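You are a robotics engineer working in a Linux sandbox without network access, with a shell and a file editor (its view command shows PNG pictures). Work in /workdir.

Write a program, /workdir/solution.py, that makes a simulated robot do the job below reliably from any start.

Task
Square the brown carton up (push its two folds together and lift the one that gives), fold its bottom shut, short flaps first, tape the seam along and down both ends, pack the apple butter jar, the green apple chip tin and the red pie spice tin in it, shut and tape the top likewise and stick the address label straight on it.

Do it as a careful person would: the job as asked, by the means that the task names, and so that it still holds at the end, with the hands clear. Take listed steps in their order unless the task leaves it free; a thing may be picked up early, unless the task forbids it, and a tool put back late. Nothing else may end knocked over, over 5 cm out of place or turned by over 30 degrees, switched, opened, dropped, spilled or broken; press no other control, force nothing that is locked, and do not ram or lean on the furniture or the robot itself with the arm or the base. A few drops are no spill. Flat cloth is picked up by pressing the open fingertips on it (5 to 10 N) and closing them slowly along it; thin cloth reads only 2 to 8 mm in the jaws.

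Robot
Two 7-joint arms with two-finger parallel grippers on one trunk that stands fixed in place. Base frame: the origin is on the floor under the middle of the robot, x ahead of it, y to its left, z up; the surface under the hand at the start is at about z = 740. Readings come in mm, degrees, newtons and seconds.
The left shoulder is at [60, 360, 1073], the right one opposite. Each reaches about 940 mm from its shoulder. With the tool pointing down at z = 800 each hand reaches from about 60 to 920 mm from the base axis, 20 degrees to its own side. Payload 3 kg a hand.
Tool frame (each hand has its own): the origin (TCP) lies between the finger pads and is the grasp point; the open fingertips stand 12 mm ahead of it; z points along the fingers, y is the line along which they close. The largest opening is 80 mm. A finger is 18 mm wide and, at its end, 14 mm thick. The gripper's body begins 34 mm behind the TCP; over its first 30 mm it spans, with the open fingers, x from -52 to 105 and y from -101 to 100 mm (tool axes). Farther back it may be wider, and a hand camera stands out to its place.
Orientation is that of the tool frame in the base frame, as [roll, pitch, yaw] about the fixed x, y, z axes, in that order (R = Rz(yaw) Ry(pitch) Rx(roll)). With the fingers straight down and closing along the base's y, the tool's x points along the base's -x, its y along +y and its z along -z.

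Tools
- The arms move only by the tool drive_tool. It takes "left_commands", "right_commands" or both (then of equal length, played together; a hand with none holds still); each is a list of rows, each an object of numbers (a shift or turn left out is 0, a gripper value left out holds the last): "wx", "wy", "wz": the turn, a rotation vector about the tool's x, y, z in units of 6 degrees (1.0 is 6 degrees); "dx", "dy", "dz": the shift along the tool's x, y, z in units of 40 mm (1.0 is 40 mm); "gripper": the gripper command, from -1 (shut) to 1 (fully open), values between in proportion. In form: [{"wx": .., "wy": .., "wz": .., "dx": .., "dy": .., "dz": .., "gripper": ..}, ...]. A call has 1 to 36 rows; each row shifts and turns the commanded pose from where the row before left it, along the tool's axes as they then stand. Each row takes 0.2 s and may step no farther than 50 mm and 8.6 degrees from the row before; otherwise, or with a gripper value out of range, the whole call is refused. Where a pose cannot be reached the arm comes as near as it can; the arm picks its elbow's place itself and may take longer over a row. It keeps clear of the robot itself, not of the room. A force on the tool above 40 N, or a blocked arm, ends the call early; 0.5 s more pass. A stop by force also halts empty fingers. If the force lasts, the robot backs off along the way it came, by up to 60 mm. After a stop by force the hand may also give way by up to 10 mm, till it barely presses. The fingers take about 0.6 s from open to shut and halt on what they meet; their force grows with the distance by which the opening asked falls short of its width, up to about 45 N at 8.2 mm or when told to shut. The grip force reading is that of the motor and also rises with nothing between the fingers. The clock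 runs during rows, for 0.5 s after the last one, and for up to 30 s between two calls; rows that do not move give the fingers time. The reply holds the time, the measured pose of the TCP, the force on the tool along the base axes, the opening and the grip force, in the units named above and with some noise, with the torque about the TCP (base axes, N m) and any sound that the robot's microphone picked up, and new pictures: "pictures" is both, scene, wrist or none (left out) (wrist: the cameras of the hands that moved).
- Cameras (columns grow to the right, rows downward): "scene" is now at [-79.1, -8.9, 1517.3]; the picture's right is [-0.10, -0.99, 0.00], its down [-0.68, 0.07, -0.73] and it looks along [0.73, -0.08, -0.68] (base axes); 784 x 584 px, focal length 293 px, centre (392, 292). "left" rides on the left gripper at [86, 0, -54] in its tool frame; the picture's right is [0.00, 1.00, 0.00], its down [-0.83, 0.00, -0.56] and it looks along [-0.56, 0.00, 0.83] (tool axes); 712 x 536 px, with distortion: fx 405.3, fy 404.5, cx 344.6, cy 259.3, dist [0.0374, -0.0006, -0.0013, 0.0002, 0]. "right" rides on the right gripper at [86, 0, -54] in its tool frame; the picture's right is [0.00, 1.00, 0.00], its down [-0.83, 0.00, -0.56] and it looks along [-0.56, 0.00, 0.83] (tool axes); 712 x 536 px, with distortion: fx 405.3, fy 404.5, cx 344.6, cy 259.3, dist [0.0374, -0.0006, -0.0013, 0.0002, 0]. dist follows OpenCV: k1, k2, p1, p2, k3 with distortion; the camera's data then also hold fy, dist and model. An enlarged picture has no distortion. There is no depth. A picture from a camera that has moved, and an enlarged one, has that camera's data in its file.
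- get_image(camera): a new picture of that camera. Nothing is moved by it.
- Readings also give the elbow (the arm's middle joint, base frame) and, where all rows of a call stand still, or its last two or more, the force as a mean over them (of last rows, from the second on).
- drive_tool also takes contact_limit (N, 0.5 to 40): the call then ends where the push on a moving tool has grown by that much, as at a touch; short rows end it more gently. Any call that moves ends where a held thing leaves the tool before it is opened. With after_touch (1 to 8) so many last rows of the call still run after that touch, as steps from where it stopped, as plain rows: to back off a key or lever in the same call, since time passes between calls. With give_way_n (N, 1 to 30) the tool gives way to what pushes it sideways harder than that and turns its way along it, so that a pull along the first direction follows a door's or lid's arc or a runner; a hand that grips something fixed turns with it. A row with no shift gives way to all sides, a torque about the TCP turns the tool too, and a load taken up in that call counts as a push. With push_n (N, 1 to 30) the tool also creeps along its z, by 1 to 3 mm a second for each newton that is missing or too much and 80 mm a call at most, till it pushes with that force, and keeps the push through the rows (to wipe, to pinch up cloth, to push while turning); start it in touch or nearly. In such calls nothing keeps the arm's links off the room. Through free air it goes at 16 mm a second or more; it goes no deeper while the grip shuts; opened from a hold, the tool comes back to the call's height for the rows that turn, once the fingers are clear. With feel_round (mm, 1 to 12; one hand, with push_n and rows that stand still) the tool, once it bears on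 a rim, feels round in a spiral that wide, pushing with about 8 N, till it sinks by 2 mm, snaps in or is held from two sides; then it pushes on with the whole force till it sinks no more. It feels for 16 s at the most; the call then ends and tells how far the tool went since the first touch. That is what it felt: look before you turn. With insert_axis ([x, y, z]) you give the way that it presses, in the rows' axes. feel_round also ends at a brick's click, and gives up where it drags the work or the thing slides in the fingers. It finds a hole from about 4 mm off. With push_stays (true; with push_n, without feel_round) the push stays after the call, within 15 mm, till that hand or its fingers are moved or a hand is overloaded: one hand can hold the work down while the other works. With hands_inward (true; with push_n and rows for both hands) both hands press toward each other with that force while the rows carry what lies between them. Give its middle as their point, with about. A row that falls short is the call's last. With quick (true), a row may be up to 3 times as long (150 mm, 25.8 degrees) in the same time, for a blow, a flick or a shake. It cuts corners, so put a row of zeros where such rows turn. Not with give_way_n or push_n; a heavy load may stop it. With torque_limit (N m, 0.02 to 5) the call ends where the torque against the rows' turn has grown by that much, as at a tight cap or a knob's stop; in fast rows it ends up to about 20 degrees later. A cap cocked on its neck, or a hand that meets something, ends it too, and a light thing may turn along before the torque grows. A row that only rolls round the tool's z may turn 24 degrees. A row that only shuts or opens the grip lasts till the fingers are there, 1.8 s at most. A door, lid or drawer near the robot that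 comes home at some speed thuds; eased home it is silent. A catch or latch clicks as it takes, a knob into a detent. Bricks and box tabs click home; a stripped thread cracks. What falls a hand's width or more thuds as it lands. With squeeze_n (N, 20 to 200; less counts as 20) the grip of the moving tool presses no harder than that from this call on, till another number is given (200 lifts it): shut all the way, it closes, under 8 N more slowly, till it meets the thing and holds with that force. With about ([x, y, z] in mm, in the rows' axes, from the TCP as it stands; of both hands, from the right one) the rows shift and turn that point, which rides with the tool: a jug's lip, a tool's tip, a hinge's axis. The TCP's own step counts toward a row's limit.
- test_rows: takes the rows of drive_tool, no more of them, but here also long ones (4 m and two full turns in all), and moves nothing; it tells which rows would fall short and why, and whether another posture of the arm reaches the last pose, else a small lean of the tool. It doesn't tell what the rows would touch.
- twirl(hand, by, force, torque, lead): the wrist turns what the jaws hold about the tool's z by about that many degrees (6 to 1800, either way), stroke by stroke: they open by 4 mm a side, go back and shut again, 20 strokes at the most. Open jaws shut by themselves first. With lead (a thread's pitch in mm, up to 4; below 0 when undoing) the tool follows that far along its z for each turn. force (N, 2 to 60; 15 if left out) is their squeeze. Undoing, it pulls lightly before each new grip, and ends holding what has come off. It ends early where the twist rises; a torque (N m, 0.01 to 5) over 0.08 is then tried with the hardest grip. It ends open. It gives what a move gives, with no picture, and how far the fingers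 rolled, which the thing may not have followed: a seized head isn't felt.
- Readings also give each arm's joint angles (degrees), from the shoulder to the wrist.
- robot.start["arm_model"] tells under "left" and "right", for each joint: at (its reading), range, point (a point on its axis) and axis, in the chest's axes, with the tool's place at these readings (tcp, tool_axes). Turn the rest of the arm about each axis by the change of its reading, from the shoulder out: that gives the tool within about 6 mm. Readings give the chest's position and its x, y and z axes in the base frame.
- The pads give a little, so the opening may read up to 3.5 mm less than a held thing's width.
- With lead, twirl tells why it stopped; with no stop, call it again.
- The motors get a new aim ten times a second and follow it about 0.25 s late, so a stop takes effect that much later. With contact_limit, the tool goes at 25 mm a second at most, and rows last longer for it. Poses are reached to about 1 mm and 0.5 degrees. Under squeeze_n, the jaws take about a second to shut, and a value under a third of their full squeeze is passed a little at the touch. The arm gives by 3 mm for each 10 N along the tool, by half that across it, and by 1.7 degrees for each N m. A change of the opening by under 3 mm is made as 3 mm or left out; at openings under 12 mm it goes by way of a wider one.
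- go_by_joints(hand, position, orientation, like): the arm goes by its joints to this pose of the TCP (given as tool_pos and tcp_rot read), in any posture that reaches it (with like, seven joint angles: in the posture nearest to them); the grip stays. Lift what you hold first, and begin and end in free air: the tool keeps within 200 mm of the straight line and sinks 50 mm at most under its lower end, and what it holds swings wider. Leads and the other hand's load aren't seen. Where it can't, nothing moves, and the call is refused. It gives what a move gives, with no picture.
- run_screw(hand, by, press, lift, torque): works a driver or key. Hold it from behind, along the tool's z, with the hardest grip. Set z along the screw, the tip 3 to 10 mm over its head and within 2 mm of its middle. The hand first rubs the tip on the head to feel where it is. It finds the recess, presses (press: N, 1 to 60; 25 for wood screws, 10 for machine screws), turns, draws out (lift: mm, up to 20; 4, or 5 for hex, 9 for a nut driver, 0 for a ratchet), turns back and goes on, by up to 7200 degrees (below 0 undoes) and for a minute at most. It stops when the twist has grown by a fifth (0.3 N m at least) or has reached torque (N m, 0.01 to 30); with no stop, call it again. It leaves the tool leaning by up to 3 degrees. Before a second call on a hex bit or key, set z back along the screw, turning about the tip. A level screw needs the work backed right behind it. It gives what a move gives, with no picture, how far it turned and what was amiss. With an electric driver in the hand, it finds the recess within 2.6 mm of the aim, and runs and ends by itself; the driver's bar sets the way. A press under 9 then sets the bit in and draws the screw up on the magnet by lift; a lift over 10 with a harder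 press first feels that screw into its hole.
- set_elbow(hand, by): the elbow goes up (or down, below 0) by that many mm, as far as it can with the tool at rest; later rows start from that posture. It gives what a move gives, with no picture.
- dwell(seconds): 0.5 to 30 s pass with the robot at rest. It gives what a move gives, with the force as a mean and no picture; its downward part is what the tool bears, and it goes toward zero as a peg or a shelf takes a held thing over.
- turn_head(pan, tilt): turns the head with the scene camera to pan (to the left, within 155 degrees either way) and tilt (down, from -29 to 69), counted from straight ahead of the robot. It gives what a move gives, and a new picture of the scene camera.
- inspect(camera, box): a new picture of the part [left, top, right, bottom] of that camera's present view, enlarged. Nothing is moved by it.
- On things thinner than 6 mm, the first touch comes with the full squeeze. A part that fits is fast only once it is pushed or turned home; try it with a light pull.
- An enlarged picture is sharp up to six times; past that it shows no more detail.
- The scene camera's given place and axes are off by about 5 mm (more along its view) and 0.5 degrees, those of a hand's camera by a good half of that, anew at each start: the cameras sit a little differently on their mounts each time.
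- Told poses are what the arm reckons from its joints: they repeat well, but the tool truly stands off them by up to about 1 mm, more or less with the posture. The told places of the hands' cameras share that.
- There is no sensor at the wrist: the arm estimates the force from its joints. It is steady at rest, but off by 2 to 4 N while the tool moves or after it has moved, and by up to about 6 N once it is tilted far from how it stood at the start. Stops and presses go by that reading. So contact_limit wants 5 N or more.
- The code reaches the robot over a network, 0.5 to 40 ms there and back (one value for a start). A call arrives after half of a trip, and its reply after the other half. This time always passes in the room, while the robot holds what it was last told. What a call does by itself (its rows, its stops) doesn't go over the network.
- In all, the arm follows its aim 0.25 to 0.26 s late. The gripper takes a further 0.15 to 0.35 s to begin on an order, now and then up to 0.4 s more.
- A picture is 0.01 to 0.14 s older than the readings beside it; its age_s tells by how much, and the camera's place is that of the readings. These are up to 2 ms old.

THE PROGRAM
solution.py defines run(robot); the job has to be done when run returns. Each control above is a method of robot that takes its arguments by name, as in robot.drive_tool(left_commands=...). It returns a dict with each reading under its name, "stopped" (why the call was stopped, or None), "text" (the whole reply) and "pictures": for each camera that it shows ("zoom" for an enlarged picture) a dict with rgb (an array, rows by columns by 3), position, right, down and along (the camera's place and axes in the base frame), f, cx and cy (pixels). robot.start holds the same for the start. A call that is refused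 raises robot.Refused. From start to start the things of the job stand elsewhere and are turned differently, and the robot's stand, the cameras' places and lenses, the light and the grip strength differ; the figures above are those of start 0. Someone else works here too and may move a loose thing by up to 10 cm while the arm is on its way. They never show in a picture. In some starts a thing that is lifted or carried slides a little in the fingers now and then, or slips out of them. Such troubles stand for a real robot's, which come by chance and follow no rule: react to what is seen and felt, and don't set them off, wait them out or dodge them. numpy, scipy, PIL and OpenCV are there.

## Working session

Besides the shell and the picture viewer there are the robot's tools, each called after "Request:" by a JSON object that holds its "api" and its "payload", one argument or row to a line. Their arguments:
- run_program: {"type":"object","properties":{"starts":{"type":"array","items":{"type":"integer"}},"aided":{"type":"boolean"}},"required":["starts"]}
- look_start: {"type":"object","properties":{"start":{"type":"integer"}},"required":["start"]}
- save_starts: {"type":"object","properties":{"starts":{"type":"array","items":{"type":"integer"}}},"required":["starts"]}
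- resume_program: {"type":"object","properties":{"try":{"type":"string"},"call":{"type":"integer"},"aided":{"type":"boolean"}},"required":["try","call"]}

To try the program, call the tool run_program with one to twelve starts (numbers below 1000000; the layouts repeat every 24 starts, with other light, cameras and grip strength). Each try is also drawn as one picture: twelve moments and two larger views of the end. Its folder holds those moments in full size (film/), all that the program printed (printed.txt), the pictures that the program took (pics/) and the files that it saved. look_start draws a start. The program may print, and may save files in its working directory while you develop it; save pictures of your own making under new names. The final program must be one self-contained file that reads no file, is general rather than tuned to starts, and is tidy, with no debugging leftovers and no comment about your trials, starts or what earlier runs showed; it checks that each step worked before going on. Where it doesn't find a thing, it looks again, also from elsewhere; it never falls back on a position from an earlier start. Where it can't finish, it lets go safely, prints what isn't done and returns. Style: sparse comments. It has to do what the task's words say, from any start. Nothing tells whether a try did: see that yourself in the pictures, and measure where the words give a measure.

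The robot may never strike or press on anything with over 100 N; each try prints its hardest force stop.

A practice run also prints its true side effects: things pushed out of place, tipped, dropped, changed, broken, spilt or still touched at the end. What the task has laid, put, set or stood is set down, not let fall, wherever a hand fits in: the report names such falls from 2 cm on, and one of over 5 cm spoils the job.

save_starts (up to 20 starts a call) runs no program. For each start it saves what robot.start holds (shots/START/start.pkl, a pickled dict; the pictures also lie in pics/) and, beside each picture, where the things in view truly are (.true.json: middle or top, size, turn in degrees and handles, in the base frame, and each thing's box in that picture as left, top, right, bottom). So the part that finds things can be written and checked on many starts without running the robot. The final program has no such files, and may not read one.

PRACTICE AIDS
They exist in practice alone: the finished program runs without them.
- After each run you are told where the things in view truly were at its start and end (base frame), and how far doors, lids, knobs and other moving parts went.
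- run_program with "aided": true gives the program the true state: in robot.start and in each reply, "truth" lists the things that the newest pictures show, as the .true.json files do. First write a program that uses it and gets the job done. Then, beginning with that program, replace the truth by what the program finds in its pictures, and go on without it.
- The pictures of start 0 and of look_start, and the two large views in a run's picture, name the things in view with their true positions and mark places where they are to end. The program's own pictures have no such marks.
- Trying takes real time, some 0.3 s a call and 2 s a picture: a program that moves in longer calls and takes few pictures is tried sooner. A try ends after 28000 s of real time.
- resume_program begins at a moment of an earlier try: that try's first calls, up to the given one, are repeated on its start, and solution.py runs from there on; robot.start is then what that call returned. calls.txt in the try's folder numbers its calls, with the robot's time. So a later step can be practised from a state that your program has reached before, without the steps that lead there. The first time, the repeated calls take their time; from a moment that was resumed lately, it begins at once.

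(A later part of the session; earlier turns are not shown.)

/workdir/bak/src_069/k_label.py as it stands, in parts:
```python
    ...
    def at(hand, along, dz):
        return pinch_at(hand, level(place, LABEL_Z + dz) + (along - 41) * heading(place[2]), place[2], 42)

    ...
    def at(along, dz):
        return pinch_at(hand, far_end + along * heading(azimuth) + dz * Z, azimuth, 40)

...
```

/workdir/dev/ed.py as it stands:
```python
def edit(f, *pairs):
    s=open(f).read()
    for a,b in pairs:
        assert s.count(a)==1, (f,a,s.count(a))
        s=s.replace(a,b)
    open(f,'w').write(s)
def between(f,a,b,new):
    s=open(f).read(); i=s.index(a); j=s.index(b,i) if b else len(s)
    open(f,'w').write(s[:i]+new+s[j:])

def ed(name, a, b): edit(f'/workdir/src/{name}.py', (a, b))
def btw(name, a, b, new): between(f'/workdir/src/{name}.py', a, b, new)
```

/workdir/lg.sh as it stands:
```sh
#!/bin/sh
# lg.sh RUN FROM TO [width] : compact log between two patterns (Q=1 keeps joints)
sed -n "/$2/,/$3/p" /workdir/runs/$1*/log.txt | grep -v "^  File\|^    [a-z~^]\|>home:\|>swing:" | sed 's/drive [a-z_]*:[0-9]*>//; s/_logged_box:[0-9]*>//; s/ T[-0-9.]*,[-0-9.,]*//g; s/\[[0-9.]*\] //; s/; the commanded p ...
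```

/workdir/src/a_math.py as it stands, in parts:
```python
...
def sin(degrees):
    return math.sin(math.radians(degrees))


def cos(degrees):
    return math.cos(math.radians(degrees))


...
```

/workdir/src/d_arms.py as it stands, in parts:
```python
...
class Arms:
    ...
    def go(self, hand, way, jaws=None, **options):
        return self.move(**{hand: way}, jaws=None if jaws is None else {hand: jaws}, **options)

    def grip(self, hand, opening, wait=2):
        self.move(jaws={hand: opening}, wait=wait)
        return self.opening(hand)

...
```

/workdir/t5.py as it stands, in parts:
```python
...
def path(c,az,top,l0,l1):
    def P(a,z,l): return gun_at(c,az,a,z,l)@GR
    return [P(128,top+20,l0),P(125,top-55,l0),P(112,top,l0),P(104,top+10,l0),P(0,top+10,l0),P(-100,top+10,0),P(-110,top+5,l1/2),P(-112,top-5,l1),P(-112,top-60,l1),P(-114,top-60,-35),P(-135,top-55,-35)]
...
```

```bash
cd /workdir && cat src/j_pack.py src/k_label.py src/z_run.py dev/log.py lib.py
```

```text
# ---------------------------------------------------------------- turning over and packing

def stands_on_end(job):
    """From the head, the carton looks much the same either way up, so a hand looks too."""
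    shapes = (lambda p: carton_on_end(p[:3], p[3:]), lambda p: standing_carton(p[:3], p[3:], 90, False))
    job.arms.home()
    views = [job.eyes.zoom_at(job.box, 220, 260), job.eyes.look_over('left', job.box, 480, 130, job.box[2] + 180)]
    job.arms.home()
    for shifts in ((0,), (-70, 0, 70)):
        fits = [(*fit(shape, V(*job.box + shift, *OPEN), views, 'card', (30, 20, 10, 5, 3, 2), doubt=V(30, 30, 15, 2, 2, 2, 2)), k)
                for k, shape in enumerate(shapes) for shift in block(shifts, shifts, (0,))]
        found, share, k = max(fits, key=lambda f: f[1])
        if share > 0.6:
            job.box = found[:3]
            return k == 0
    raise Trouble('the carton is not seen standing')


def tip_on_end(job):
    """Two level hands take the carton by its long walls and turn it a quarter, its bottom going away."""
    if stands_on_end(job) or not seam_taped(job, locate_standing(job, SHUT, close=True)[0]):
        return
    arms, start = job.arms, job.box.copy()
    ahead, left = heading(start[2]), heading(start[2] + 90)
    back, up = 62, 150
    reach = HALF_LENGTH + CARD / 2 + back
    end = V(job.site.work[0] + 60, max(100, job.site.work[1] + 40), TABLE)

    def hands(legs, off):
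        """Each leg: the angle turned, the height of the grip and how far it has come to the end."""
        grip = level(start) - back * ahead
        return [[pose(grip + t * (end - grip) + z * Z + side * (85.5 + off) * left, rot(left, angle - 20) @ aim(-side * left, Z))
                 for angle, z, t in legs] for side in (1, -1)]

    arms.move(*hands([(0, 240, 0)], 55), jaws={'left': 34, 'right': 34})
    arms.move(*hands([(0, up, 0)], 16), step=25)
    arms.move(*hands([(0, up, 0)], -4), step=5, wait=2)
    way = [(a, up * cos(a) + reach * sin(a) + 14, a / 90) for a in range(0, 91, 10)]
    arms.move(*hands(way, -4), step=15, turn=6)
    arms.move(*hands([(90, reach - 1, 1)], -4), step=4, wait=1)
    arms.move(*hands([(90, reach - 1, 1)], 10), step=5)
    arms.move(*hands([(90, reach + 50, 1)], 30), step=25)
    job.box = V(*(end + (LONG_HINGE + FLAP - up) * ahead)[:2], start[2])
    if not stands_on_end(job):
        raise Trouble('the carton has not turned over')


def stand_upright(job):
    arms, work = job.arms, job.site.work
    if stands_on_end(job):
        ahead = heading(job.box[2])
        T = hang_by_flap(job, level(job.box, TABLE + 2 * HALF_LENGTH + CARD / 2) - SHORT_HINGE * ahead, ahead)
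        hanging = pose(level(job.box, TABLE + 270), down(job.box[2] + 90))
        U = pose(level(work, TABLE + 150) + HALF_LENGTH * heading(work[2]), down(work[2] + 90))
        way = [shifted(T, 50 * Z), between(shifted(T, 90 * Z), hanging, 0.5), hanging, shifted(U, 45 * Z)]
        arms.go('left', way, step=25, turn=6)
        arms.go('left', U, step=8, wait=2)
        arms.grip('left', 30)
        arms.go('left', shifted(U, 60 * Z), step=15)
        job.box = work.copy()
        if stands_on_end(job):
            raise Trouble('the carton has not come upright')
    job.bottom_up = False
    locate_standing(job, OPEN)


def spread_long_flaps(job):
    """Bends them outward, so that the hand's body can come down to the rim."""
    def at(hand, angle, off=0, up=0):
        inward = heading(job.box[2] + (-90 if hand == 'left' else 90))
        along, inner = sin(angle) * inward + cos(angle) * Z, cos(angle) * inward - sin(angle) * Z
        point = level(job.box, job.rim() + up) - HALF_WIDTH * inward + 48 * along + (1.75 + off) * inner
        return touching(aim(sin(20) * inward - cos(20) * Z, -inward), point, inner)

    arms = job.arms
    locate_standing(job, job.flaps, close=True)
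    arms.move(*[[at(h, 0, -30, 120), at(h, 0, 16, 50)] for h in HANDS], jaws={'left': 60, 'right': 60})
    arms.move(*[[at(h, 0, 16)] + [at(h, a) for a in range(-10, -101, -15)] for h in HANDS], step=10, wait=2)
    arms.move(*[[at(h, -70), at(h, -45, 5), at(h, -45, 5, 100), HOME[h]] for h in HANDS], step=25)
    locate_standing(job, SPREAD, OPEN)
    if job.flaps[[LEFT, RIGHT]].max() > -30:
        raise Trouble('the long flaps have not stayed spread')


def erect_long_flaps(job):
    """Pushes them just past upright; they spring back to lean out a little, clear of the short flaps."""
    def at(hand, angle, off=0, up=0):
        inward = heading(job.box[2] + (-90 if hand == 'left' else 90))
        along, outer = sin(angle) * inward + cos(angle) * Z, sin(angle) * Z - cos(angle) * inward
        R = aim(sin(22) * inward - cos(22) * Z, -inward)
        point = level(job.box, job.rim() + up) - (HALF_WIDTH + off) * inward + 52 * along + 1.75 * outer
        return pose(point - R @ V(-9, 0, TIP), R)

    arms = job.arms
    locate_standing(job, job.flaps)
    arms.move(*[[at(h, -50, 35, 100), at(h, -50, 35)] for h in HANDS], jaws={'left': 60, 'right': 60}, step=30)
    arms.move(*[[at(h, a) for a in np.linspace(-50, 7, 6)] for h in HANDS], step=12, wait=2)
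    arms.move(*[[at(h, -38), at(h, -38, 20, 100), HOME[h]] for h in HANDS], step=25)
    locate_standing(job, SPREAD / 4, SPREAD)
    if job.flaps[[LEFT, RIGHT]].min() < -25:
        raise Trouble('the long flaps have not come up')


def goods_inside(job):
    """The goods seen in the open carton, each with its place along it."""
    view = job.eyes.look_over('left', job.box, 350, 100, job.box[2] + 180)
    inside = {}
    for good in GOODS:
        plan = Plan((job.box[0] - 100, job.box[0] + 100), (job.box[1] - 70, job.box[1] + 70), TABLE + good.height)
        for blob in plan.blobs(plan.tone(view, good.colour) > 0.5, 500, 14)[:1]:
            place, share = fit(lambda p: placed(pose(6 * Z), lid(good, p)), blob.mean(0), [view], good.colour)
            inside[good] = level((place if share > 0.5 else blob.mean(0)) - job.box[:2], 0) @ heading(job.box[2])
    return inside


def pack_good(good, job):
    """The jar goes to the far end, the green tin to the near one and the small red tin between them."""
    arms = job.arms
    locate_standing(job, job.flaps)
    inside = goods_inside(job) if job.lifted == good else job.packed
    if good not in inside:
        locate_goods(job)
        if packing_clasp(good, job.obstacles()) is None:
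            put_aside(job, list(job.goods))
            raise Trouble(f'there was no room for the hand at the {good.name}')
        take_good(job, good, approach(job, good, packing_clasp(good, job.obstacles())))
        job.lifted = good
        lower_into_box(job, good, np.mean(list(inside.values())) if len(inside) == 2 else good.along)
        inside = goods_inside(job)
    if good not in inside:
        raise Trouble(f'the {good.name} is not seen in the carton')
    job.packed = inside
    del job.goods[good]


def lower_into_box(job, good, along):
    """Goes as deep as the hand's body lets it, which comes to lie on the spread flaps."""
    arms, T, width = job.arms, job.arms.aimed['left'], job.arms.opening('left')
    z = job.rim() + 2 - 37 * cos(good.tilt) + 22 * abs(sin(good.tilt))
    high = job.rim() + FLAP + good.height + 15
    arms.go('left', pose(level(T[:3, 3], high), T[:3, :3]), step=25)
    for across in (0, 12, -12):
        U = clasp_pose((*job.on_box(along, across, z), job.box[2] + 180, good.tilt))
        arms.go('left', [pose(level(U[:3, 3], max(z + 62, arms.aimed['left'][2, 3])), U[:3, :3]), shifted(U, 62 * Z)], step=25, wait=1)
        if not holds(arms, good):
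            raise Trouble(f'the {good.name} slipped out of the fingers')
        if not arms.go('left', U, step=5, wait=1, contact_limit=14) or arms.pose('left')[2, 3] < z + 12:
            break
        arms.go('left', shifted(U, 62 * Z), step=15)
    else:
        raise Trouble(f'there is no room for the {good.name} in the carton')
    push = 12 if abs(good.tilt) > 10 else 20
    arms.go('left', [], wait=5, push_n=push, push_stays=True)
    arms.go('left', [], jaws=width + 12, wait=5, push_n=push)
    arms.sync('left')
    arms.go('left', pose(level(U[:3, 3], high), U[:3, :3]), step=25)


# ---------------------------------------------------------------- the label

LABEL_ACROSS = -28  # as on the leaflet, it lies toward the front wall


# skew: how far the fingers are turned from the label's length, in the plane of their pads
Pinch = namedtuple('Pinch', 'hand skew')


def pinch_at(pinch, tip, azimuth, pitch):
    """One finger over the other, their tips at that point and the camera on the arm's own side."""
    R = aim(cos(pitch) * heading(azimuth) - sin(pitch) * Z, heading(azimuth + (90 if pinch.hand == 'left' else -90)))
    R = rot(sin(pitch) * heading(azimuth) + cos(pitch) * Z, pinch.skew) @ R
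    return pose(tip - TIP * R[:, 2], R)


def locate_label(job):
    arms, place = job.arms, job.eyes.search('address label', find_label, 'right')
    hand = 'right' if leeway('right', camera_over(place, 270, 110, place[2] + 180)) > 8 else 'left'
    if hand == 'left':
        arms.go('right', ASIDE)
    view = job.eyes.look_over(hand, place, 270, 110, place[2] + 180)
    arms.home(hand)
    place = best_fit(label_sheet, [place], view, 'white', 0.6, reaches=(8, 4, 2))
    if place is None:
        raise Trouble('the address label is not where it was')
    job.label = place


def at_feeder(job, pinch, along, dz):
    place = job.label
    return pinch_at(pinch, level(place, LABEL_Z + dz) + (along - 41) * heading(place[2]), place[2], 42)


def at_carton(job, pinch, along, dz):
    return pinch_at(pinch, job.on_box(54 + along, LABEL_ACROSS, job.rim() + 2 + dz), job.box[2], 40)


def choose_pinch(job):
    """Turns a wrist over above the carton, and finds a pinch in which it gets to the feeder and back."""
    def room_in_joints(hand):
        return wrist_over(hand, at_feeder(job, Pinch(hand, 0), -14, 0))[0]

    arms = job.arms
    for hand in sorted(HANDS, key=room_in_joints, reverse=True):
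        with contextlib.suppress(OutOfReach):
            if hand == 'left':
                arms.go('right', ASIDE)
            T = at_carton(job, Pinch(hand, 0), -90, 165)
            arms.swing(hand, T, wrist_over(hand, T)[1])
            for pinch in (Pinch(hand, skew) for skew in (0, -8, -15, 8, 15, -22)):
                way = [at_feeder(job, pinch, *leg) for leg in ((10, 150), (-24, 45), (-24, 0), (0, 0), (46, 112), (46, 162))]
                way += [at_carton(job, pinch, *leg) for leg in ((-57, 130), (-57, 76), (-93, 19), (-130, 24))]
                if arms.reaches(hand, way):
                    return pinch
        arms.home(hand)
    raise Trouble('neither hand gets at the address label')


def take_label(job):
    """Pinches the end that stands out from the feeder and peels the label back off its liner."""
    def white_on_feeder():
        points = carry(standing(job.label, LABEL_Z), block(range(-20, 41, 5), range(-25, 26, 5), (0,)))
        return share_of(job.eyes.look(hand), 'white', points)

    locate_label(job)
    pinch = choose_pinch(job)
    arms, hand, at = job.arms, pinch.hand, partial(at_feeder, job, pinch)
    arms.go(hand, [at(10, 150), at(-14, 45)], jaws=40, step=25)
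    arms.go(hand, [at(-14, 3), at(0, 0)], step=8, wait=1)
    before = white_on_feeder()
    if before < 0.25:
        raise Trouble('the address label is not under the fingers')
    arms.go(hand, at(0, 10), jaws=0, step=2, wait=3)
    arms.go(hand, [at(n - n * cos(45), n * sin(45)) for n in (18, 48, 88, 128, 158)], step=8, wait=2)
    if white_on_feeder() > before / 2:
        arms.grip(hand, 40)
        raise Trouble('the address label has stayed on the feeder')
    return pinch


def stick_label(job):
    """Lets the hanging end land first and lays the rest down from there."""
    locate_standing(job, SHUT, close=True)
    pinch = job.attempt(take_label)
    arms, hand, at = job.arms, pinch.hand, partial(at_carton, job, pinch)
    arms.go(hand, [shifted(arms.aimed[hand], 50 * Z), at(-57, 130), at(-57, 88)], step=25, wait=3)
    arms.go(hand, [at(-57, 76), at(-68, 66), at(-80, 47), at(-89, 28), at(-93, 19)], step=4, wait=1)
    arms.grip(hand, 20, wait=3)
    arms.go(hand, [at(-105, 21), at(-125, 24)], step=3, wait=1)
    arms.go(hand, at(-130, 70), step=10)


def label_on_top(job):
    """The label's place on the carton: along, across and the angle to the seam."""
    view = locate_standing(job, SHUT, close=True)[1]
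    top = standing(job.box, job.rim() + 2)
    plan = Plan((job.box[0] - 110, job.box[0] + 110), (job.box[1] - 80, job.box[1] + 80), top[2, 3])
    sheets = plan.blobs((plan.tone(view, 'card') < 0.3) & (plan.tone(view, 'white') > 0.55), 4000, 10, 14)
    starts = [V(0, LABEL_ACROSS, 0)] + [V(*carry(inverse(top), level(m))[:2], wrap(a - job.box[2], 180))
                                        for m, a, _, _ in map(rectangle, sheets[:1])]
    place = best_fit(lambda p: placed(top @ pose(-LABEL_Z * Z), label_sheet(p)), starts, view, 'white', 0.6)
    if place is None:
        raise Trouble('the address label is not seen on the carton')
    return place


def press_label(job):
    arms = job.arms
    along, across, _ = label_on_top(job)
    for offset in (42, 14, -14, -42):
        T = pose(job.on_box(along + offset, across, job.rim() + 2 + TIP), down(job.box[2] + 180))
        arms.go('left', shifted(T, 14 * Z), jaws=30, step=25)
        arms.go('left', shifted(T, -4 * Z), step=5, wait=2)
        arms.go('left', shifted(T, 14 * Z), step=8)
    skew = label_on_top(job)[2]
    if abs(skew) > 5:
        print(f'The label lies {abs(skew):.0f} degrees askew.')


# ---------------------------------------------------------------- the job

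STEPS = (  # what it is, how it is done and how often it may be tried
    ('finding the things', look_round, 2),
    ('making room', make_room, 6),
    ('squaring the carton up', square_up, 4),
    ('standing it bottom up', stand_bottom_up, 3),
    ('folding the bottom shut', fold_flaps, 4),
    ('taping the bottom', tape_seam, 3),
    ('tipping the carton on end', tip_on_end, 3),
    ('standing it upright', stand_upright, 3),
    ('spreading the top flaps', spread_long_flaps, 3),
    *((f'packing the {good.name}', partial(pack_good, good), 5) for good in GOODS),
    ('raising the top flaps', erect_long_flaps, 3),
    ('folding the top shut', fold_flaps, 4),
    ('taping the top', tape_seam, 3),
    ('sticking the label on', stick_label, 1),
    ('pressing the label down', press_label, 2),
    ('putting the tape gun back', return_gun, 3))


def run(robot):
    job = Job(robot)
    for k, (_, step, tries) in enumerate(STEPS):
        try:
            job.attempt(step, tries)
        except Exception as trouble:
            print(f'Stopped: {trouble}. Not done: {", ".join(name for name, _, _ in STEPS[k:])}.')
            job.arms.let_go()
            return
    print('The carton is packed, taped and labelled.')


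# ---- dev logging
import json as _json, traceback as _tb
np.set_printoptions(precision=1, suppress=True, linewidth=200)
SEEN = {}
LOG = open('log.txt', 'w')
def log(*a): print(*a, file=LOG, flush=True)
def both(*a): print(*a); log(*a)
class Spy:
    def __init__(self, robot): self.r, self.n, self.start, self.t, self.Refused = robot, 0, robot.start, 0, robot.Refused
    def __getattr__(self, name):
        def f(**kw):
            r = getattr(self.r, name)(**kw); self.n += 1; self.t = r.get('time_s', self.t)
            T = {t['name']: t for t in r.get('truth', [])}
            who = [f'{x.name}:{x.lineno}' for x in _tb.extract_stack()[:-1] if x.name not in ('call', 'move', 'go', 'grip', 'look', 'zoom', 'zoom_at', 'attempt', 'run', '<module>', '_run_code', '_run_module_as_main', 'run_path', '_run_module_code')][-2:]
            s = f'{self.n + BASE} [{self.t:.1f}] {name[:5]} ' + '>'.join(who)
            if name in ('inspect', 'get_image'):
                SEEN.clear(); SEEN.update(T)
                c = T.get('brown carton')
                s += ' ' + ' '.join(f"{n[13:].replace(' flap','').replace('bottom','B').replace('top','T')}={v['now']}" for n, v in sorted(T.items()) if 'now' in v and abs(v['now']) > .9 and 'back wall' not in n) + (f" {c['centre']} {c['yaw']} {c['tilt']}" if c else '')
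            elif name != 'test_rows':
                for h in HANDS:
                    if h + '_commands' in kw or kw.get('hand') == h or name == 'dwell':
                        s += f" |{h[0]} p" + ','.join(f'{v:.1f}' for v in r[h+'_tool_pos']) + ' F' + ','.join(f'{v:.1f}' for v in r[h+'_force']) + (' T' + ','.join(f'{v:.2f}' for v in r[h+'_torque']) if 'tape' in s or 'bear' in s or 'exp' in s else '') + f" o{r[h+'_opening']:.1f} g{r[h+'_grasp_force']:.0f} q" + ','.join(f'{v:.0f}' for v in r[h+'_joint angles'])
                if r['stopped']: s += f" STOP {r['stopped']}"
                s += ' ' + ' '.join(l[:170] for l in r['text'].split('\n') if not l.startswith(('time_s','left_','right_','left joints','right joints','chest','head','stops so far','stopped in','hardest')))
            log(s)
            return r
        return f
def dump(job, name, n):
    d = dict(lenses={k: (l.grey.tolist(), l.error.tolist()) for k, l in job.eyes.lenses.items()},
             table=[float(job.eyes.table.front), float(job.eyes.table.left), None if job.eyes.table.leaflet is None else job.eyes.table.leaflet.tolist()],
             goods={g.name: list(map(float, p)) for g, p in job.goods.items()}, site=[job.site.work.tolist(), job.site.flat.tolist(), float(job.site.shelf)],
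             call=n, stage=name, bottom_up=job.bottom_up, flaps=list(map(float, job.flaps)), packed={g.name: float(a) for g, a in job.packed.items()}, **{k: getattr(job, k).tolist() for k in ('box', 'gun', 'gun_home', 'label') if getattr(job, k) is not None})
    _json.dump(d, open(f'state_{name}.json', 'w'))
def restore(job, d):
    for k, (g, e) in d['lenses'].items(): job.eyes.lenses[k].grey, job.eyes.lenses[k].error = V(*g), V(*e)
    t = d['table']; job.eyes.table = Table(t[0], t[1], None if t[2] is None else np.array(t[2]))
    job.goods = {g: V(*d['goods'][g.name]) for g in GOODS if g.name in d['goods']}
    job.site = Site(V(*d['site'][0]), V(*d['site'][1]), d['site'][2])
    for k in ('box', 'gun', 'gun_home', 'label'): setattr(job, k, V(*d[k]) if k in d else None)
    job.bottom_up = d.get('bottom_up', True); job.flaps = V(*d.get('flaps', OPEN)); job.packed = {g: d['packed'][g.name] for g in GOODS if g.name in d.get('packed', {})}
    job.eyes.wide = job.eyes.look('scene')
_locate_box = Job.locate_box
def _logged_box(self, name, *a, **k):
    r = _locate_box(self, name, *a, **k); log('      box', name, self.box, r[0]); return r
Job.locate_box = _logged_box
_print = print
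def print(*a, **k):
    _print(*a, **k)
    if 'file' not in k: log('!!', *a)
def both(*a): print(*a)
def _wrap(name, show=lambda a, r: r):
    f = globals()[name]
    def g(*a, **k):
        r = f(*a, **k); log('      ' + name, show(a, r)); return r
    globals()[name] = g
_wrap('choose_pinch'); _wrap('look_for'); _wrap('plan_raising', lambda a, r: r and np.array(r)); _wrap('plan_aside', lambda a, r: np.array(r[1:])); _wrap('locate_standing', lambda a, r: a[0].flaps); _wrap('taped'); _wrap('label_on_top'); _wrap('goods_inside', lambda a, r: {g.colour: round(float(v), 1) for g, v in r.items()})
NAMES = 'look room square stand fold1 tape1 tip upright spread jar green red erect fold2 tape2 label press gunback'.split()
def run_stages(robot, state=None, last=None):
    spy = Spy(robot); job = Job(spy); stages = list(zip(NAMES, STEPS))
    if state:
        restore(job, state); stages = stages[NAMES.index(state['stage']) + 1:]
    for name, (_, f, tries) in stages:
        try: job.attempt(f, tries)
        except Exception as t:
            print(f'FAILED {name} at call {spy.n + BASE}: {t!r}'); log(_tb.format_exc()); return job
        dump(job, name, spy.n + BASE); log(f'== {name} done, call {spy.n + BASE}, t={spy.t:.0f} box {job.box}')
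        if name == last: break
    print(f'done to {name}, call {spy.n + BASE}')
    return job
_put = put_gun_down
def put_gun_down(job):
    job.eyes.look('right'); _put(job)
_hold = hold_flaps
def hold_flaps(job):
    job.eyes.look('right'); _hold(job)
_fit = fit
def fit(*a, **k):
    r = _fit(*a, **k)
    if len(a[1]) == 7: log('      fit7', r[0], '%.2f' % r[1])
    return r
import glob, json, os, sys, time, pickle
for f in sorted(glob.glob('/workdir/src/[a-y]_*.py')): exec(compile(open(f).read(), f, 'exec'))
import tools
np.set_printoptions(precision=1, suppress=True, linewidth=200)
def draw(view, solids, img=None, col=(0,255,255)):
    img = np.clip(view.rgb,0,255).astype(np.uint8) if img is None else img
    for s in solids:
        h = cv2.convexHull(view.project(s).astype(np.float32))
        cv2.polylines(img, [np.round(h*16).astype(np.int32)], True, col, 1, cv2.LINE_AA, 4)
    return img
def show(view, colour, solids, reach=4, k=2, tone=False):
    t=view.tone(colour); o=Outline(view,t,solids,reach); uv=o.points(np.vstack(solids))
    img=(np.dstack([t]*3)*200 if tone else np.clip(view.rgb,0,255)).astype(np.uint8)
    img=cv2.resize(img,None,fx=k,fy=k,interpolation=cv2.INTER_LINEAR)
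    for a,b,keep in zip(uv,o.edge,o.keep):
        if keep:
            cv2.circle(img,tuple(((a+.5)*k).astype(int)),1,(0,255,255),-1); cv2.circle(img,tuple(((b+.5)*k).astype(int)),1,(255,0,0),-1)
    lo=np.maximum(uv.min(0)-25,0).astype(int)*k; hi=(uv.max(0)+25).astype(int)*k
    return img[lo[1]:hi[1],lo[0]:hi[0]]
def sheet(ims,cols,w,name='v/a.png'):
    ims=[cv2.resize(a,(w,int(a.shape[0]*w/a.shape[1])),interpolation=cv2.INTER_AREA) for a in ims]
    rows=[]
    for i in range(0,len(ims),cols):
        r=ims[i:i+cols]; h=max(a.shape[0] for a in r); row=np.zeros((h,w*cols,3),np.uint8)
        for j,a in enumerate(r): row[:a.shape[0],j*w:(j+1)*w]=a
        rows.append(row)
    tools.save('/workdir/'+name,np.vstack(rows))
def true_things(i):
    T={}
    for f in glob.glob(f'/workdir/shots/{i%24}/pics/*.true.json'):
        for t in json.load(open(f))['things']: T[t['name']]=t
    return T
def true_flat(i):
    T=true_things(i)
    if 'brown carton' in T: c=T['brown carton']; return V(*(V(*c['centre'])+70*heading(c['yaw']))[:2],c['yaw'])
    c=T['brown carton inside']; y=c['yaw']; p=V(*c.get('centre',c.get('top')))+45*heading(y+90)+70*heading(y); return V(p[0],p[1],y)
def pics(d,kind): return [tools.load(f) for f in sorted(glob.glob(f'/workdir/{d}/pics/*_{kind}.png')) if not os.path.basename(f).startswith('000')]
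def state(run, stage='look'): return json.load(open(glob.glob(f'/workdir/runs/{run}/state_{stage}.json')[0]))
def view_of(run, name):
    cam = name.split('_')[1]; cam = 'scene' if cam == 'zoom' else cam
    L = Lens(6, .6); g, e = state(run)['lenses'][cam]; L.grey, L.error = V(*g), V(*e)
    return View(tools.load(f'/workdir/runs/{run}/pics/{name}.png'), L)
import re
def shots(run):
    """[(log line index, picture name)] for every picture the program took, and the log lines"""
    L = open(f'/workdir/runs/{run}/log.txt').read().split('\n')
    idx = [i for i, l in enumerate(L) if re.match(r'\d+ \[[\d.]+\] (get_i|inspe|turn_)', l)]
    names = sorted((os.path.basename(f)[:-4] for f in glob.glob(f'/workdir/runs/{run}/pics/*.png') if not os.path.basename(f).startswith('000')), key=lambda s: int(s.split('_')[0]))
    assert len(idx) == len(names), (len(idx), len(names))
    return list(zip(idx, names)), L
def nums(s): return V(*map(float, re.findall(r'-?\d+\.?\d*', s)))
class FakeJob(Job):
    def __init__(self, box, bottom_up): self.box, self.bottom_up = V(*box), bottom_up
```

```bash
cd /workdir && for r in 075_start47 075_start30 075_start33 075_start44 075_start46; do echo "== $r"; Q=1 ./lg.sh $r "choose_pinch" "stick_label:" 260 | head -14; done
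```

```text
== 075_start47
470 choose_pinch:1811 |r p278.6,-739.7,1152.0 F-0.3,-3.0,-0.4 o79.9 g0 q-28,-25,-27,129,-12,74,11 
472 test_ choose_pinch:1817>reaches:675
      choose_pinch Pinch(hand='left', skew=0)
473 take_label:1832 |l p567.7,-303.5,868.4 F0.1,-0.2,1.5 o40.0 g0 q42,65,30,61,-87,59,12 
== 075_start30
486 choose_pinch:1811 |r p280.2,-740.0,1149.0 F1.7,2.2,-0.6 o80.0 g0 q-25,-25,-30,129,-13,74,11 
488 test_ choose_pinch:1817>reaches:675
      choose_pinch Pinch(hand='left', skew=0)
489 take_label:1832 |l p481.6,-240.3,867.1 F-0.4,0.0,-0.9 o39.7 g0 q32,44,31,99,-102,43,24 
== 075_start33
414 choose_pinch:1811 |r p282.5,-740.6,1150.3 F0.3,0.8,1.0 o45.9 g0 q-24,-25,-30,129,-13,74,11 
416 test_ choose_pinch:1817>reaches:675
417 test_ choose_pinch:1817>reaches:675
418 test_ choose_pinch:1817>reaches:675
      choose_pinch Pinch(hand='left', skew=-15)
419 take_label:1832 |l p273.2,-299.6,867.1 F-1.0,-0.8,-2.0 o39.9 g0 q21,57,61,111,-125,56,33 
== 075_start44
500 test_ choose_pinch:1817>reaches:675
      choose_pinch Pinch(hand='right', skew=0)
501 take_label:1832 |r p715.5,-302.8,868.8 F-0.4,-0.7,1.4 o40.0 g0 q-56,58,57,110,-133,13,-11 
== 075_start46
517 choose_pinch:1811 |r p280.3,-740.5,1150.6 F1.0,1.1,0.8 o80.1 g0 q-28,-25,-27,129,-12,73,10 
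519 test_ choose_pinch:1817>reaches:675
      choose_pinch Pinch(hand='left', skew=0)
520 take_label:1832 |l p656.9,-203.9,868.4 F2.3,2.2,2.0 o40.0 g0 q16,72,58,71,-113,69,12 
```

```bash
cd /workdir && for r in 075_start47 075_start30 075_start33 075_start44 075_start46 075_start28 075_start34 075_start27 075_start36; do echo "== $r"; grep -h "take_label" runs/$r/log.txt | grep -v "get_i\|^  " | sed 's/drive [a-z_]*:[0-9]*>//; s/; the commanded pose.*//' | head -5 | cut -c1-260; done
```

```text
== 075_start47
473 [1047.2] take_label:1832 |l p567.7,-303.5,868.4 F0.1,-0.2,1.5 o40.0 g0 q42,65,30,61,-87,59,12 
474 [1049.6] take_label:1833 |l p582.8,-302.7,823.8 F-0.4,0.8,-0.4 o40.0 g0 q43,72,28,54,-88,56,12 
476 [1050.8] take_label:1837 |l p587.3,-302.7,838.1 F-0.9,-0.8,0.1 o0.4 g44 q43,70,28,55,-88,57,12 STOP stopped in row 4 (left hand): the force on the tool passed its limit at 40 N (the readings are from after the stop)
== 075_start30
489 [1093.9] take_label:1832 |l p481.6,-240.3,867.1 F-0.4,0.0,-0.9 o39.7 g0 q32,44,31,99,-102,43,24 
490 [1096.2] take_label:1833 |l p495.1,-244.3,822.1 F-1.4,0.1,-0.1 o39.7 g0 q33,51,29,94,-106,42,26 
492 [1097.4] take_label:1837 |l p499.9,-245.8,836.8 F0.2,-0.8,-0.3 o0.4 g44 q33,49,29,94,-106,42,27 STOP stopped in row 3 (left hand): the force on the tool passed its limit at 48 N (the readings are from after the stop)
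== 075_start33
410 [903.3] locate_label:1784 |r p282.2,-740.5,1149.9 F1.2,-1.2,-1.0 o45.9 g0 q-24,-25,-30,129,-13,74,11 
419 [923.2] take_label:1832 |l p273.2,-299.6,867.1 F-1.0,-0.8,-2.0 o39.9 g0 q21,57,61,111,-125,56,33 
420 [925.6] take_label:1833 |l p286.7,-305.9,822.4 F-0.9,-0.4,-2.4 o39.9 g0 q23,62,58,107,-130,55,34 
422 [927.8] take_label:1837 |l p290.1,-307.4,837.3 F6.3,-6.2,8.4 o0.3 g45 q23,60,58,108,-130,55,34 
423 [931.7] take_label:1838 |l p328.2,-324.0,934.5 F-0.7,-0.5,-4.1 o0.3 g44 q17,55,65,104,-118,51,21 
== 075_start44
501 [1124.9] take_label:1832 |r p715.5,-302.8,868.8 F-0.4,-0.7,1.4 o40.0 g0 q-56,58,57,110,-133,13,-11 
502 [1127.2] take_label:1833 |r p728.0,-297.7,823.7 F-1.5,0.3,0.2 o40.0 g0 q-53,65,55,105,-138,15,-11 
504 [1129.4] take_label:1837 |r p729.9,-297.6,838.4 F4.3,1.9,9.0 o0.8 g28 q-54,64,56,106,-138,14,-10 
505 [1133.3] take_label:1838 |r p771.4,-283.6,935.6 F-0.5,-0.4,-1.3 o0.3 g28 q-46,50,51,103,-105,8,-29 
== 075_start46
520 [1152.0] take_label:1832 |l p656.9,-203.9,868.4 F2.3,2.2,2.0 o40.0 g0 q16,72,58,71,-113,69,12 
521 [1154.3] take_label:1833 |l p670.0,-202.3,823.1 F0.5,2.1,2.8 o40.0 g0 q18,77,55,65,-114,66,12 
523 [1156.4] take_label:1837 |l p673.9,-201.9,837.2 F5.9,1.8,8.8 o0.3 g37 q18,76,55,66,-114,66,12 
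524 [1160.3] take_label:1838 |l p716.2,-196.9,935.0 F0.6,2.9,1.8 o0.3 g38 q18,72,59,58,-108,67,-0 
== 075_start28
451 [985.5] take_label:1832 |l p584.1,-307.5,867.3 F1.8,1.6,0.9 o39.9 g0 q30,74,53,60,-109,64,7 
452 [987.8] take_label:1833 |l p597.8,-308.1,822.1 F1.5,1.6,-1.2 o39.9 g0 q33,81,52,52,-111,61,5 
454 [990.0] take_label:1837 |l p601.6,-308.7,837.9 F6.8,0.8,6.3 o0.4 g31 q32,80,52,52,-111,62,5 
455 [993.9] take_label:1838 |l p643.2,-312.2,933.8 F1.9,1.7,-1.0 o0.3 g31 q36,78,55,39,-103,63,-9 
== 075_start34
415 [915.7] take_label:1832 |r p627.8,-246.8,868.5 F0.8,-1.6,-0.4 o40.0 g0 q-39,31,53,131,-121,44,38 
416 [918.0] take_label:1833 |r p641.0,-251.5,822.9 F0.4,-1.7,-1.7 o40.0 g0 q-35,39,48,127,-127,46,40 
418 [920.1] take_label:1837 |r p645.7,-252.5,837.3 F10.4,-2.1,6.1 o0.4 g36 q-36,37,49,128,-127,46,40 
419 [924.0] take_label:1838 |r p684.8,-265.4,935.9 F0.2,-1.7,-3.3 o0.4 g36 q-41,28,53,123,-110,36,24 
== 075_start27
442 [961.7] take_label:1832 |l p534.2,-240.7,868.0 F-1.1,0.5,-1.1 o40.0 g0 q34,51,31,86,-92,55,24 
443 [964.0] take_label:1833 |l p549.2,-240.0,822.8 F-1.0,0.6,-1.9 o40.0 g0 q36,57,28,82,-94,53,25 
445 [966.1] take_label:1837 |l p553.4,-240.0,837.3 F8.5,-0.5,6.0 o0.6 g22 q36,55,28,82,-94,54,25 
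446 [970.1] take_label:1838 |l p594.4,-240.3,935.0 F-0.1,1.3,-2.4 o0.3 g22 q31,50,32,79,-87,55,12 
== 075_start36
431 [941.0] take_label:1832 |l p564.1,-322.3,868.2 F-0.2,-0.1,2.0 o40.1 g0 q33,64,33,68,-97,35,-1 
432 [943.3] take_label:1833 |l p576.7,-329.0,822.9 F-0.3,1.1,0.9 o40.1 g0 q36,72,31,59,-97,34,-3 
434 [945.4] take_label:1837 |l p577.4,-331.1,839.9 F0.0,-3.2,9.6 o0.3 g29 q36,70,31,60,-97,34,-3 
435 [949.3] take_label:1838 |l p617.9,-350.0,935.6 F-0.6,0.4,0.5 o0.3 g29 q37,71,38,47,-84,39,-24 
```

```bash
cd /workdir && python3 - <<'E'
import sys; sys.path.insert(0,'dev')
from ed import *
ed('k_label', """    arms.go(hand, at(0, 10), jaws=0, step=2, wait=3)
    arms.go(hand, [at(n - n * cos(45), n * sin(45)) for n in (18, 48, 88, 128, 158)], step=8, wait=2)
""", """    arms.go(hand, at(4.5, 15), jaws=26, step=3, wait=1)
    arms.grip(hand, 0, wait=3)
    arms.go(hand, [at(n - n * cos(45), n * sin(45)) for n in (48, 88, 128, 158)], step=8, wait=2)
""")
E
grep -n "at(4.5" src/k_label.py; for r in 075_start25 075_start33 075_start47; do echo "== $r"; Q=1 ./lg.sh $r "open_carton" "== square\|Trying" 330 | head -24; done
```

```text
76:    arms.go(hand, at(4.5, 15), jaws=26, step=3, wait=1)
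== 075_start25
76 open_carton:1131 |l p652.6,230.0,881.6 F0.9,0.1,2.7 o45.1 g0 q-8,26,22,114,-15,42,-68 |r p648.6,-132.4,888.4 F-0.8,1.1,-1.4 o36.4 g0 q11,26,8,113,26,37,-2 
77 open_carton:1132 |l p652.1,230.3,786.5 F0.2,-2.4,0.5 o45.1 g0 q-5,37,17,113,-20,32,-64 |r p649.2,-134.0,797.2 F-0.3,1.8,-1.2 o36.4 g0 q10,37,10,111,29,29,-7 
78 open_carton:1133 |l p652.2,231.0,753.2 F-0.1,-0.5,2.7 o45.1 g0 q-4,42,16,112,-22,30,-63 |r p649.4,-133.6,767.1 F-0.9,1.2,0.3 o36.4 g0 q10,41,10,110,29,26,-8 
79 open_carton:1137 |l p652.4,219.0,753.3 F-0.3,0.5,2.0 o45.1 g0 q-3,42,16,111,-22,30,-62 |r p649.3,-121.6,766.9 F-1.5,-0.6,-1.7 o36.4 g0 q11,42,10,109,29,26,-7 
80 open_carton:1137 |l p652.7,214.8,753.2 F-1.6,11.1,2.7 o45.1 g0 q-2,42,16,110,-22,30,-62 |r p650.4,-119.1,767.2 F-1.5,-9.7,-1.3 o38.1 g4 q11,42,10,109,28,26,-6 
81 open_carton:1137 |l p653.5,214.6,753.0 F-0.7,24.0,2.3 o45.1 g0 q-2,42,15,110,-22,31,-62 |r p652.8,-117.7,767.4 F-2.0,-21.4,-0.3 o40.2 g10 q12,42,9,108,28,26,-5 
82 open_carton:1137 |l p653.8,214.2,752.9 F-0.2,29.0,2.9 o45.1 g0 q-2,42,15,110,-22,31,-62 |r p653.2,-117.2,767.5 F-1.6,-27.4,0.8 o41.3 g12 q13,42,8,108,28,26,-5 
83 follow:1129 |l p653.4,208.5,752.7 F-1.0,15.4,2.7 o45.1 g0 q-2,42,16,110,-22,30,-61 |r p651.2,-117.8,808.4 F-0.8,-12.0,-0.1 o38.5 g6 q12,36,9,110,27,29,-4 
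84 follow:1129 |l p652.8,89.8,769.2 F-0.3,3.6,1.6 o45.1 g0 q-28,62,48,109,-4,20,-86 |r p649.5,-118.2,901.4 F-0.8,-1.6,4.7 o35.7 g0 q12,25,8,112,25,38,0 
85 open_carton:1153 |r p650.0,-102.3,901.4 F-3.3,-4.6,14.8 o35.7 g0 q13,26,8,111,24,38,2 
86 open_carton:1155 |l p651.5,97.4,769.4 F-0.2,-1.4,1.9 o45.1 g0 q-29,62,49,110,-4,20,-87 STOP stopped in row 3 (right hand): the force on the tool passed its limit at 40 N (the readings are from after the stop)
!! Trying again: stopped in row 3 (right hand): the force on the tool passed its limit at 40 N (the readings are from after the stop)
== 075_start33
71 open_carton:1131 |l p529.6,226.9,882.6 F1.2,-0.3,-1.1 o44.9 g0 q15,9,1,140,-0,32,-75 |r p524.4,-135.8,886.1 F-0.6,-1.7,-0.2 o36.0 g0 q9,11,15,138,35,28,-6 
72 open_carton:1132 |l p529.0,227.6,787.1 F-1.0,0.5,0.4 o44.9 g0 q15,23,1,138,-1,19,-74 |r p523.7,-136.4,797.0 F-0.9,-1.1,0.8 o36.0 g0 q7,25,18,135,41,16,-15 
73 open_carton:1133 |l p529.5,227.6,753.8 F1.0,-0.5,0.3 o44.9 g0 q15,28,1,137,-2,15,-74 |r p523.7,-136.4,765.7 F-0.3,-1.6,0.5 o36.0 g0 q6,30,20,134,42,13,-18 
74 open_carton:1137 |l p529.4,216.2,753.4 F0.1,1.3,0.0 o44.9 g0 q16,29,1,136,-2,15,-73 |r p523.8,-125.3,765.7 F-0.5,-1.5,0.2 o36.0 g0 q7,31,19,133,42,13,-16 
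75 open_carton:1137 |l p529.7,212.5,753.9 F-0.5,13.4,0.8 o44.9 g0 q17,29,0,136,-2,15,-72 |r p525.4,-122.1,765.8 F-0.8,-13.3,1.3 o37.3 g5 q9,31,18,132,41,13,-15 
76 open_carton:1137 |l p529.5,211.7,753.8 F0.8,30.3,1.8 o44.9 g0 q18,29,0,136,-2,16,-71 |r p526.2,-121.7,766.1 F-1.4,-29.8,2.5 o38.9 g12 q10,31,17,132,40,13,-13 
77 follow:1129 |l p529.6,203.6,753.7 F-0.1,16.4,1.0 o44.9 g0 q18,29,1,136,-2,16,-71 |r p525.3,-123.6,806.6 F-0.4,-15.5,1.6 o37.3 g6 q10,24,17,135,39,17,-11 
78 follow:1129 |l p527.5,87.0,770.4 F-0.5,5.5,-3.0 o44.9 g0 q-31,51,52,133,19,5,-104 |r p525.4,-122.9,901.1 F-0.1,-2.8,7.1 o36.0 g0 q10,10,14,137,33,29,-3 
79 open_carton:1153 |r p525.8,-109.0,901.3 F-1.8,-6.9,13.0 o36.0 g0 q12,10,15,136,32,29,-0 
80 open_carton:1155 |l p527.2,128.9,789.6 F-0.3,-2.3,-2.1 o44.9 g0 q-39,48,55,137,18,9,-105 
81 open_carton:1156 |l p449.4,449.1,1050.1 F0.2,-1.5,-0.8 o44.9 g0 q-147,33,137,146,-25,62,7 
82 overbend:1163 |r p526.5,-81.9,899.0 F1.0,-3.9,7.9 o35.6 g0 q14,13,16,134,31,28,2 
83 overbend:1169 |r p526.3,-19.6,860.7 F0.0,-0.3,3.5 o36.0 g0 q30,22,6,123,2,32,34 
84 overbend:1170 |r p525.8,-19.3,857.9 F-1.0,-2.0,8.4 o36.0 g1 q30,23,6,123,2,32,35 
85 dwell square_up:1187>overbend:1171 |l p449.6,449.1,1050.1 F-0.1,-1.4,-1.2 o44.9 g0 q-147,33,137,146,-25,62,7 |r p526.5,-18.9,857.8 F0.1,-1.4,8.0 o36.0 g0 q30,23,6,123,2,32,35 
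86 overbend:1174 |r p524.9,-119.1,911.5 F1.2,-0.2,0.1 o36.0 g0 q23,9,4,134,4,36,24 
87 overbend:1175 |r p450.2,-451.1,1052.1 F1.2,-0.3,-0.9 o36.0 g0 q3,-25,-16,146,-8,58,-7 
89 inspe locate_box:846 right wall=90.8 [525.0, -38.0, 742.0] -91.0 0
90 inspe locate_box:846 right wall=90.8 [525.0, -38.0, 742.0] -91.0 0
      box opened up [527.9 -37.3 -90.4] [90.7]
== square done, call 90, t=194 box [527.9 -37.3 -90.4]
== 075_start47
76 open_carton:1131 |l p611.6,257.1,882.3 F-1.1,-1.5,0.6 o44.8 g0 q-4,19,15,125,-8,37,-74 |r p612.4,-106.2,886.3 F-1.4,-1.8,-1.5 o36.4 g0 q6,24,17,119,23,33,2 
77 open_carton:1132 |l p611.7,257.4,788.0 F1.0,0.0,0.2 o44.8 g0 q-2,31,11,123,-13,27,-70 |r p613.0,-105.9,797.4 F-1.2,-2.4,-0.7 o36.4 g0 q6,35,17,118,24,24,-2 
78 open_carton:1133 |l p611.1,257.4,753.8 F1.1,-2.0,0.9 o44.8 g0 q-1,36,10,122,-15,24,-69 |r p612.6,-106.1,766.4 F0.9,-2.1,-1.3 o36.4 g0 q6,39,17,116,24,21,-3 
79 open_carton:1137 |l p611.4,245.6,753.6 F0.1,0.7,-1.3 o44.8 g0 q0,36,10,121,-15,24,-68 |r p612.1,-94.4,766.0 F0.9,-1.9,-1.0 o36.4 g0 q7,40,17,115,23,21,-2 
80 open_carton:1137 |l p611.9,243.1,754.0 F0.2,10.2,1.2 o44.8 g0 q1,36,10,121,-15,24,-67 |r p613.3,-92.2,766.0 F0.4,-11.8,-1.6 o37.6 g4 q8,40,16,115,23,21,-1 
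81 open_carton:1137 |l p612.0,242.6,754.0 F1.6,24.6,0.7 o44.8 g0 q1,36,9,121,-15,24,-66 |r p615.1,-91.1,766.0 F0.6,-25.2,-0.7 o39.1 g11 q9,40,15,114,22,21,0 
82 open_carton:1137 |l p612.0,242.0,754.1 F1.0,30.7,1.4 o44.8 g0 q2,36,9,121,-15,24,-66 |r p616.0,-91.1,765.8 F0.0,-30.8,0.6 o39.8 g15 q10,40,15,114,22,22,1 
83 follow:1129 |l p611.7,235.5,754.0 F1.1,17.6,0.8 o44.8 g0 q2,36,10,121,-15,24,-66 |r p614.1,-92.1,807.5 F-1.7,-15.3,0.7 o38.0 g8 q9,34,16,117,22,25,2 
84 follow:1129 |l p612.3,118.1,770.0 F-0.5,8.1,-1.1 o45.0 g0 q-32,56,49,120,4,15,-94 |r p613.2,-92.3,902.2 F-1.4,-4.3,6.9 o36.4 g0 q8,22,16,118,22,34,5 
85 open_carton:1153 |r p613.3,-76.6,902.2 F-3.6,-5.7,16.3 o36.4 g0 q10,23,16,117,21,34,7 
86 open_carton:1155 |l p610.9,159.8,790.3 F-2.0,-0.8,-0.1 o44.8 g0 q-39,53,51,123,4,19,-96 
87 open_carton:1156 |l p449.4,450.3,1050.7 F2.2,-0.9,0.2 o44.8 g0 q-145,34,136,146,-26,63,8 
88 overbend:1163 |r p613.3,-49.8,899.6 F0.2,-1.3,7.5 o36.2 g0 q12,25,16,115,20,34,10 
89 overbend:1169 |r p612.2,14.0,859.3 F1.1,-0.6,-1.5 o36.5 g0 q29,35,5,102,0,41,32 
90 overbend:1170 |r p613.1,14.5,858.7 F0.4,-2.0,9.0 o36.5 g0 q29,35,5,102,0,41,33 
91 dwell square_up:1187>overbend:1171 |l p450.0,450.2,1051.1 F2.4,-1.4,-0.6 o44.8 g0 q-145,34,135,146,-26,63,8 |r p613.2,14.8,858.7 F0.8,-1.2,8.8 o36.5 g0 q29,35,5,102,0,41,33 
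92 overbend:1174 |r p612.1,-84.9,908.8 F0.5,-0.1,-2.3 o36.5 g0 q21,23,5,114,3,42,24 
93 overbend:1175 |r p449.8,-450.5,1047.7 F0.5,-2.1,-1.3 o36.5 g0 q1,-25,-13,147,-7,58,-8 
95 inspe locate_box:846 right wall=92.3 [611.0, -8.0, 742.0] -90.0 0
      box opened up [613.2  -5.  -89.6] [92.4]
== square done, call 95, t=196 box [613.2  -5.  -89.6]
```

```bash
cd /workdir && Q=1 ./lg.sh 075_start25 "^86 " "FAILED" 250 | head -20; ls runs/075_start25 runs/075_start25/film; sed -n 80,92p runs/075_start25/calls.txt | cut -c1-400
```

```text
86 open_carton:1155 |l p651.5,97.4,769.4 F-0.2,-1.4,1.9 o45.1 g0 q-29,62,49,110,-4,20,-87 STOP stopped in row 3 (right hand): the force on the tool passed its limit at 40 N (the readings are from after the stop)
!! Trying again: stopped in row 3 (right hand): the force on the tool passed its limit at 40 N (the readings are from after the stop)
87 let_go:716 |l p650.9,136.4,814.3 F0.5,-3.6,1.9 o45.1 g0 q-37,56,53,114,-3,24,-88 
88 let_go:716 |r p649.9,-120.8,957.2 F-0.5,2.7,-1.5 o36.0 g0 q12,20,7,112,24,44,3 
92 inspe slide_carton:1062>locate_flat_carton:838  [648.0, 34.0, 742.0] -90.0 0
93 inspe search:789>zoom_across:751  [648.0, 34.0, 742.0] -90.0 0
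94 inspe search:789>zoom_across:751  [648.0, 34.0, 742.0] -90.0 0
95 look_over:754 |l p616.1,500.5,1065.8 F0.8,-0.1,2.4 o80.1 g0 q-13,5,-1,113,0,62,-14 
96 get_i search:793>look_over:755  [648.0, 34.0, 742.0] -90.0 0
97 look_over:754 |l p616.5,250.7,1065.5 F0.5,-0.9,1.6 o80.1 g0 q1,4,10,115,-1,61,12 
98 get_i search:793>look_over:755 left wall=45.1 [648.0, 34.0, 742.0] -90.0 0
99 look_over:754 |l p617.3,0.4,1065.5 F0.8,1.2,1.6 o80.1 g0 q17,22,18,92,-7,68,37 
100 get_i search:793>look_over:755 left wall=45.1 right wall=45.1 [648.0, 34.0, 742.0] -90.0 0
!! Trying again: the flat carton is not to be seen
101 let_go:716 |l p617.8,0.4,1125.2 F0.3,-0.4,1.6 o80.1 g0 q18,20,19,84,-7,76,37 
103 inspe slide_carton:1062>locate_flat_carton:838  [648.0, 34.0, 742.0] -90.0 0
104 inspe search:789>zoom_across:751  [648.0, 34.0, 742.0] -90.0 0
105 inspe search:789>zoom_across:751  [648.0, 34.0, 742.0] -90.0 0
106 look_over:754 |l p615.5,499.8,1065.5 F1.3,-1.1,1.3 o80.1 g0 q-6,5,-9,113,1,62,-15 
107 get_i search:793>look_over:755  [648.0, 34.0, 742.0] -90.0 0
runs/075_start25:
calls.txt
film
film.png
log.txt
pics
printed.txt
solution.py
state_look.json
state_room.json

runs/075_start25/film:
00_0s.png
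01_11s.png
02_29s.png
03_44s.png
04_67s.png
05_81s.png
06_102s.png
07_114s.png
08_138s.png
09_155s.png
10_186s.png
11_200s.png
80 131.9 s drive_tool
81 133.9 s drive_tool
82 135.2 s drive_tool
83 138.2 s drive_tool
84 144.3 s drive_tool
85 146.4 s drive_tool
86 147.5 s drive_tool
87 149.2 s drive_tool
88 150.9 s drive_tool
89 155.5 s drive_tool
90 161.1 s go_by_joints
91 164.3 s drive_tool
92 164.3 s inspect
```

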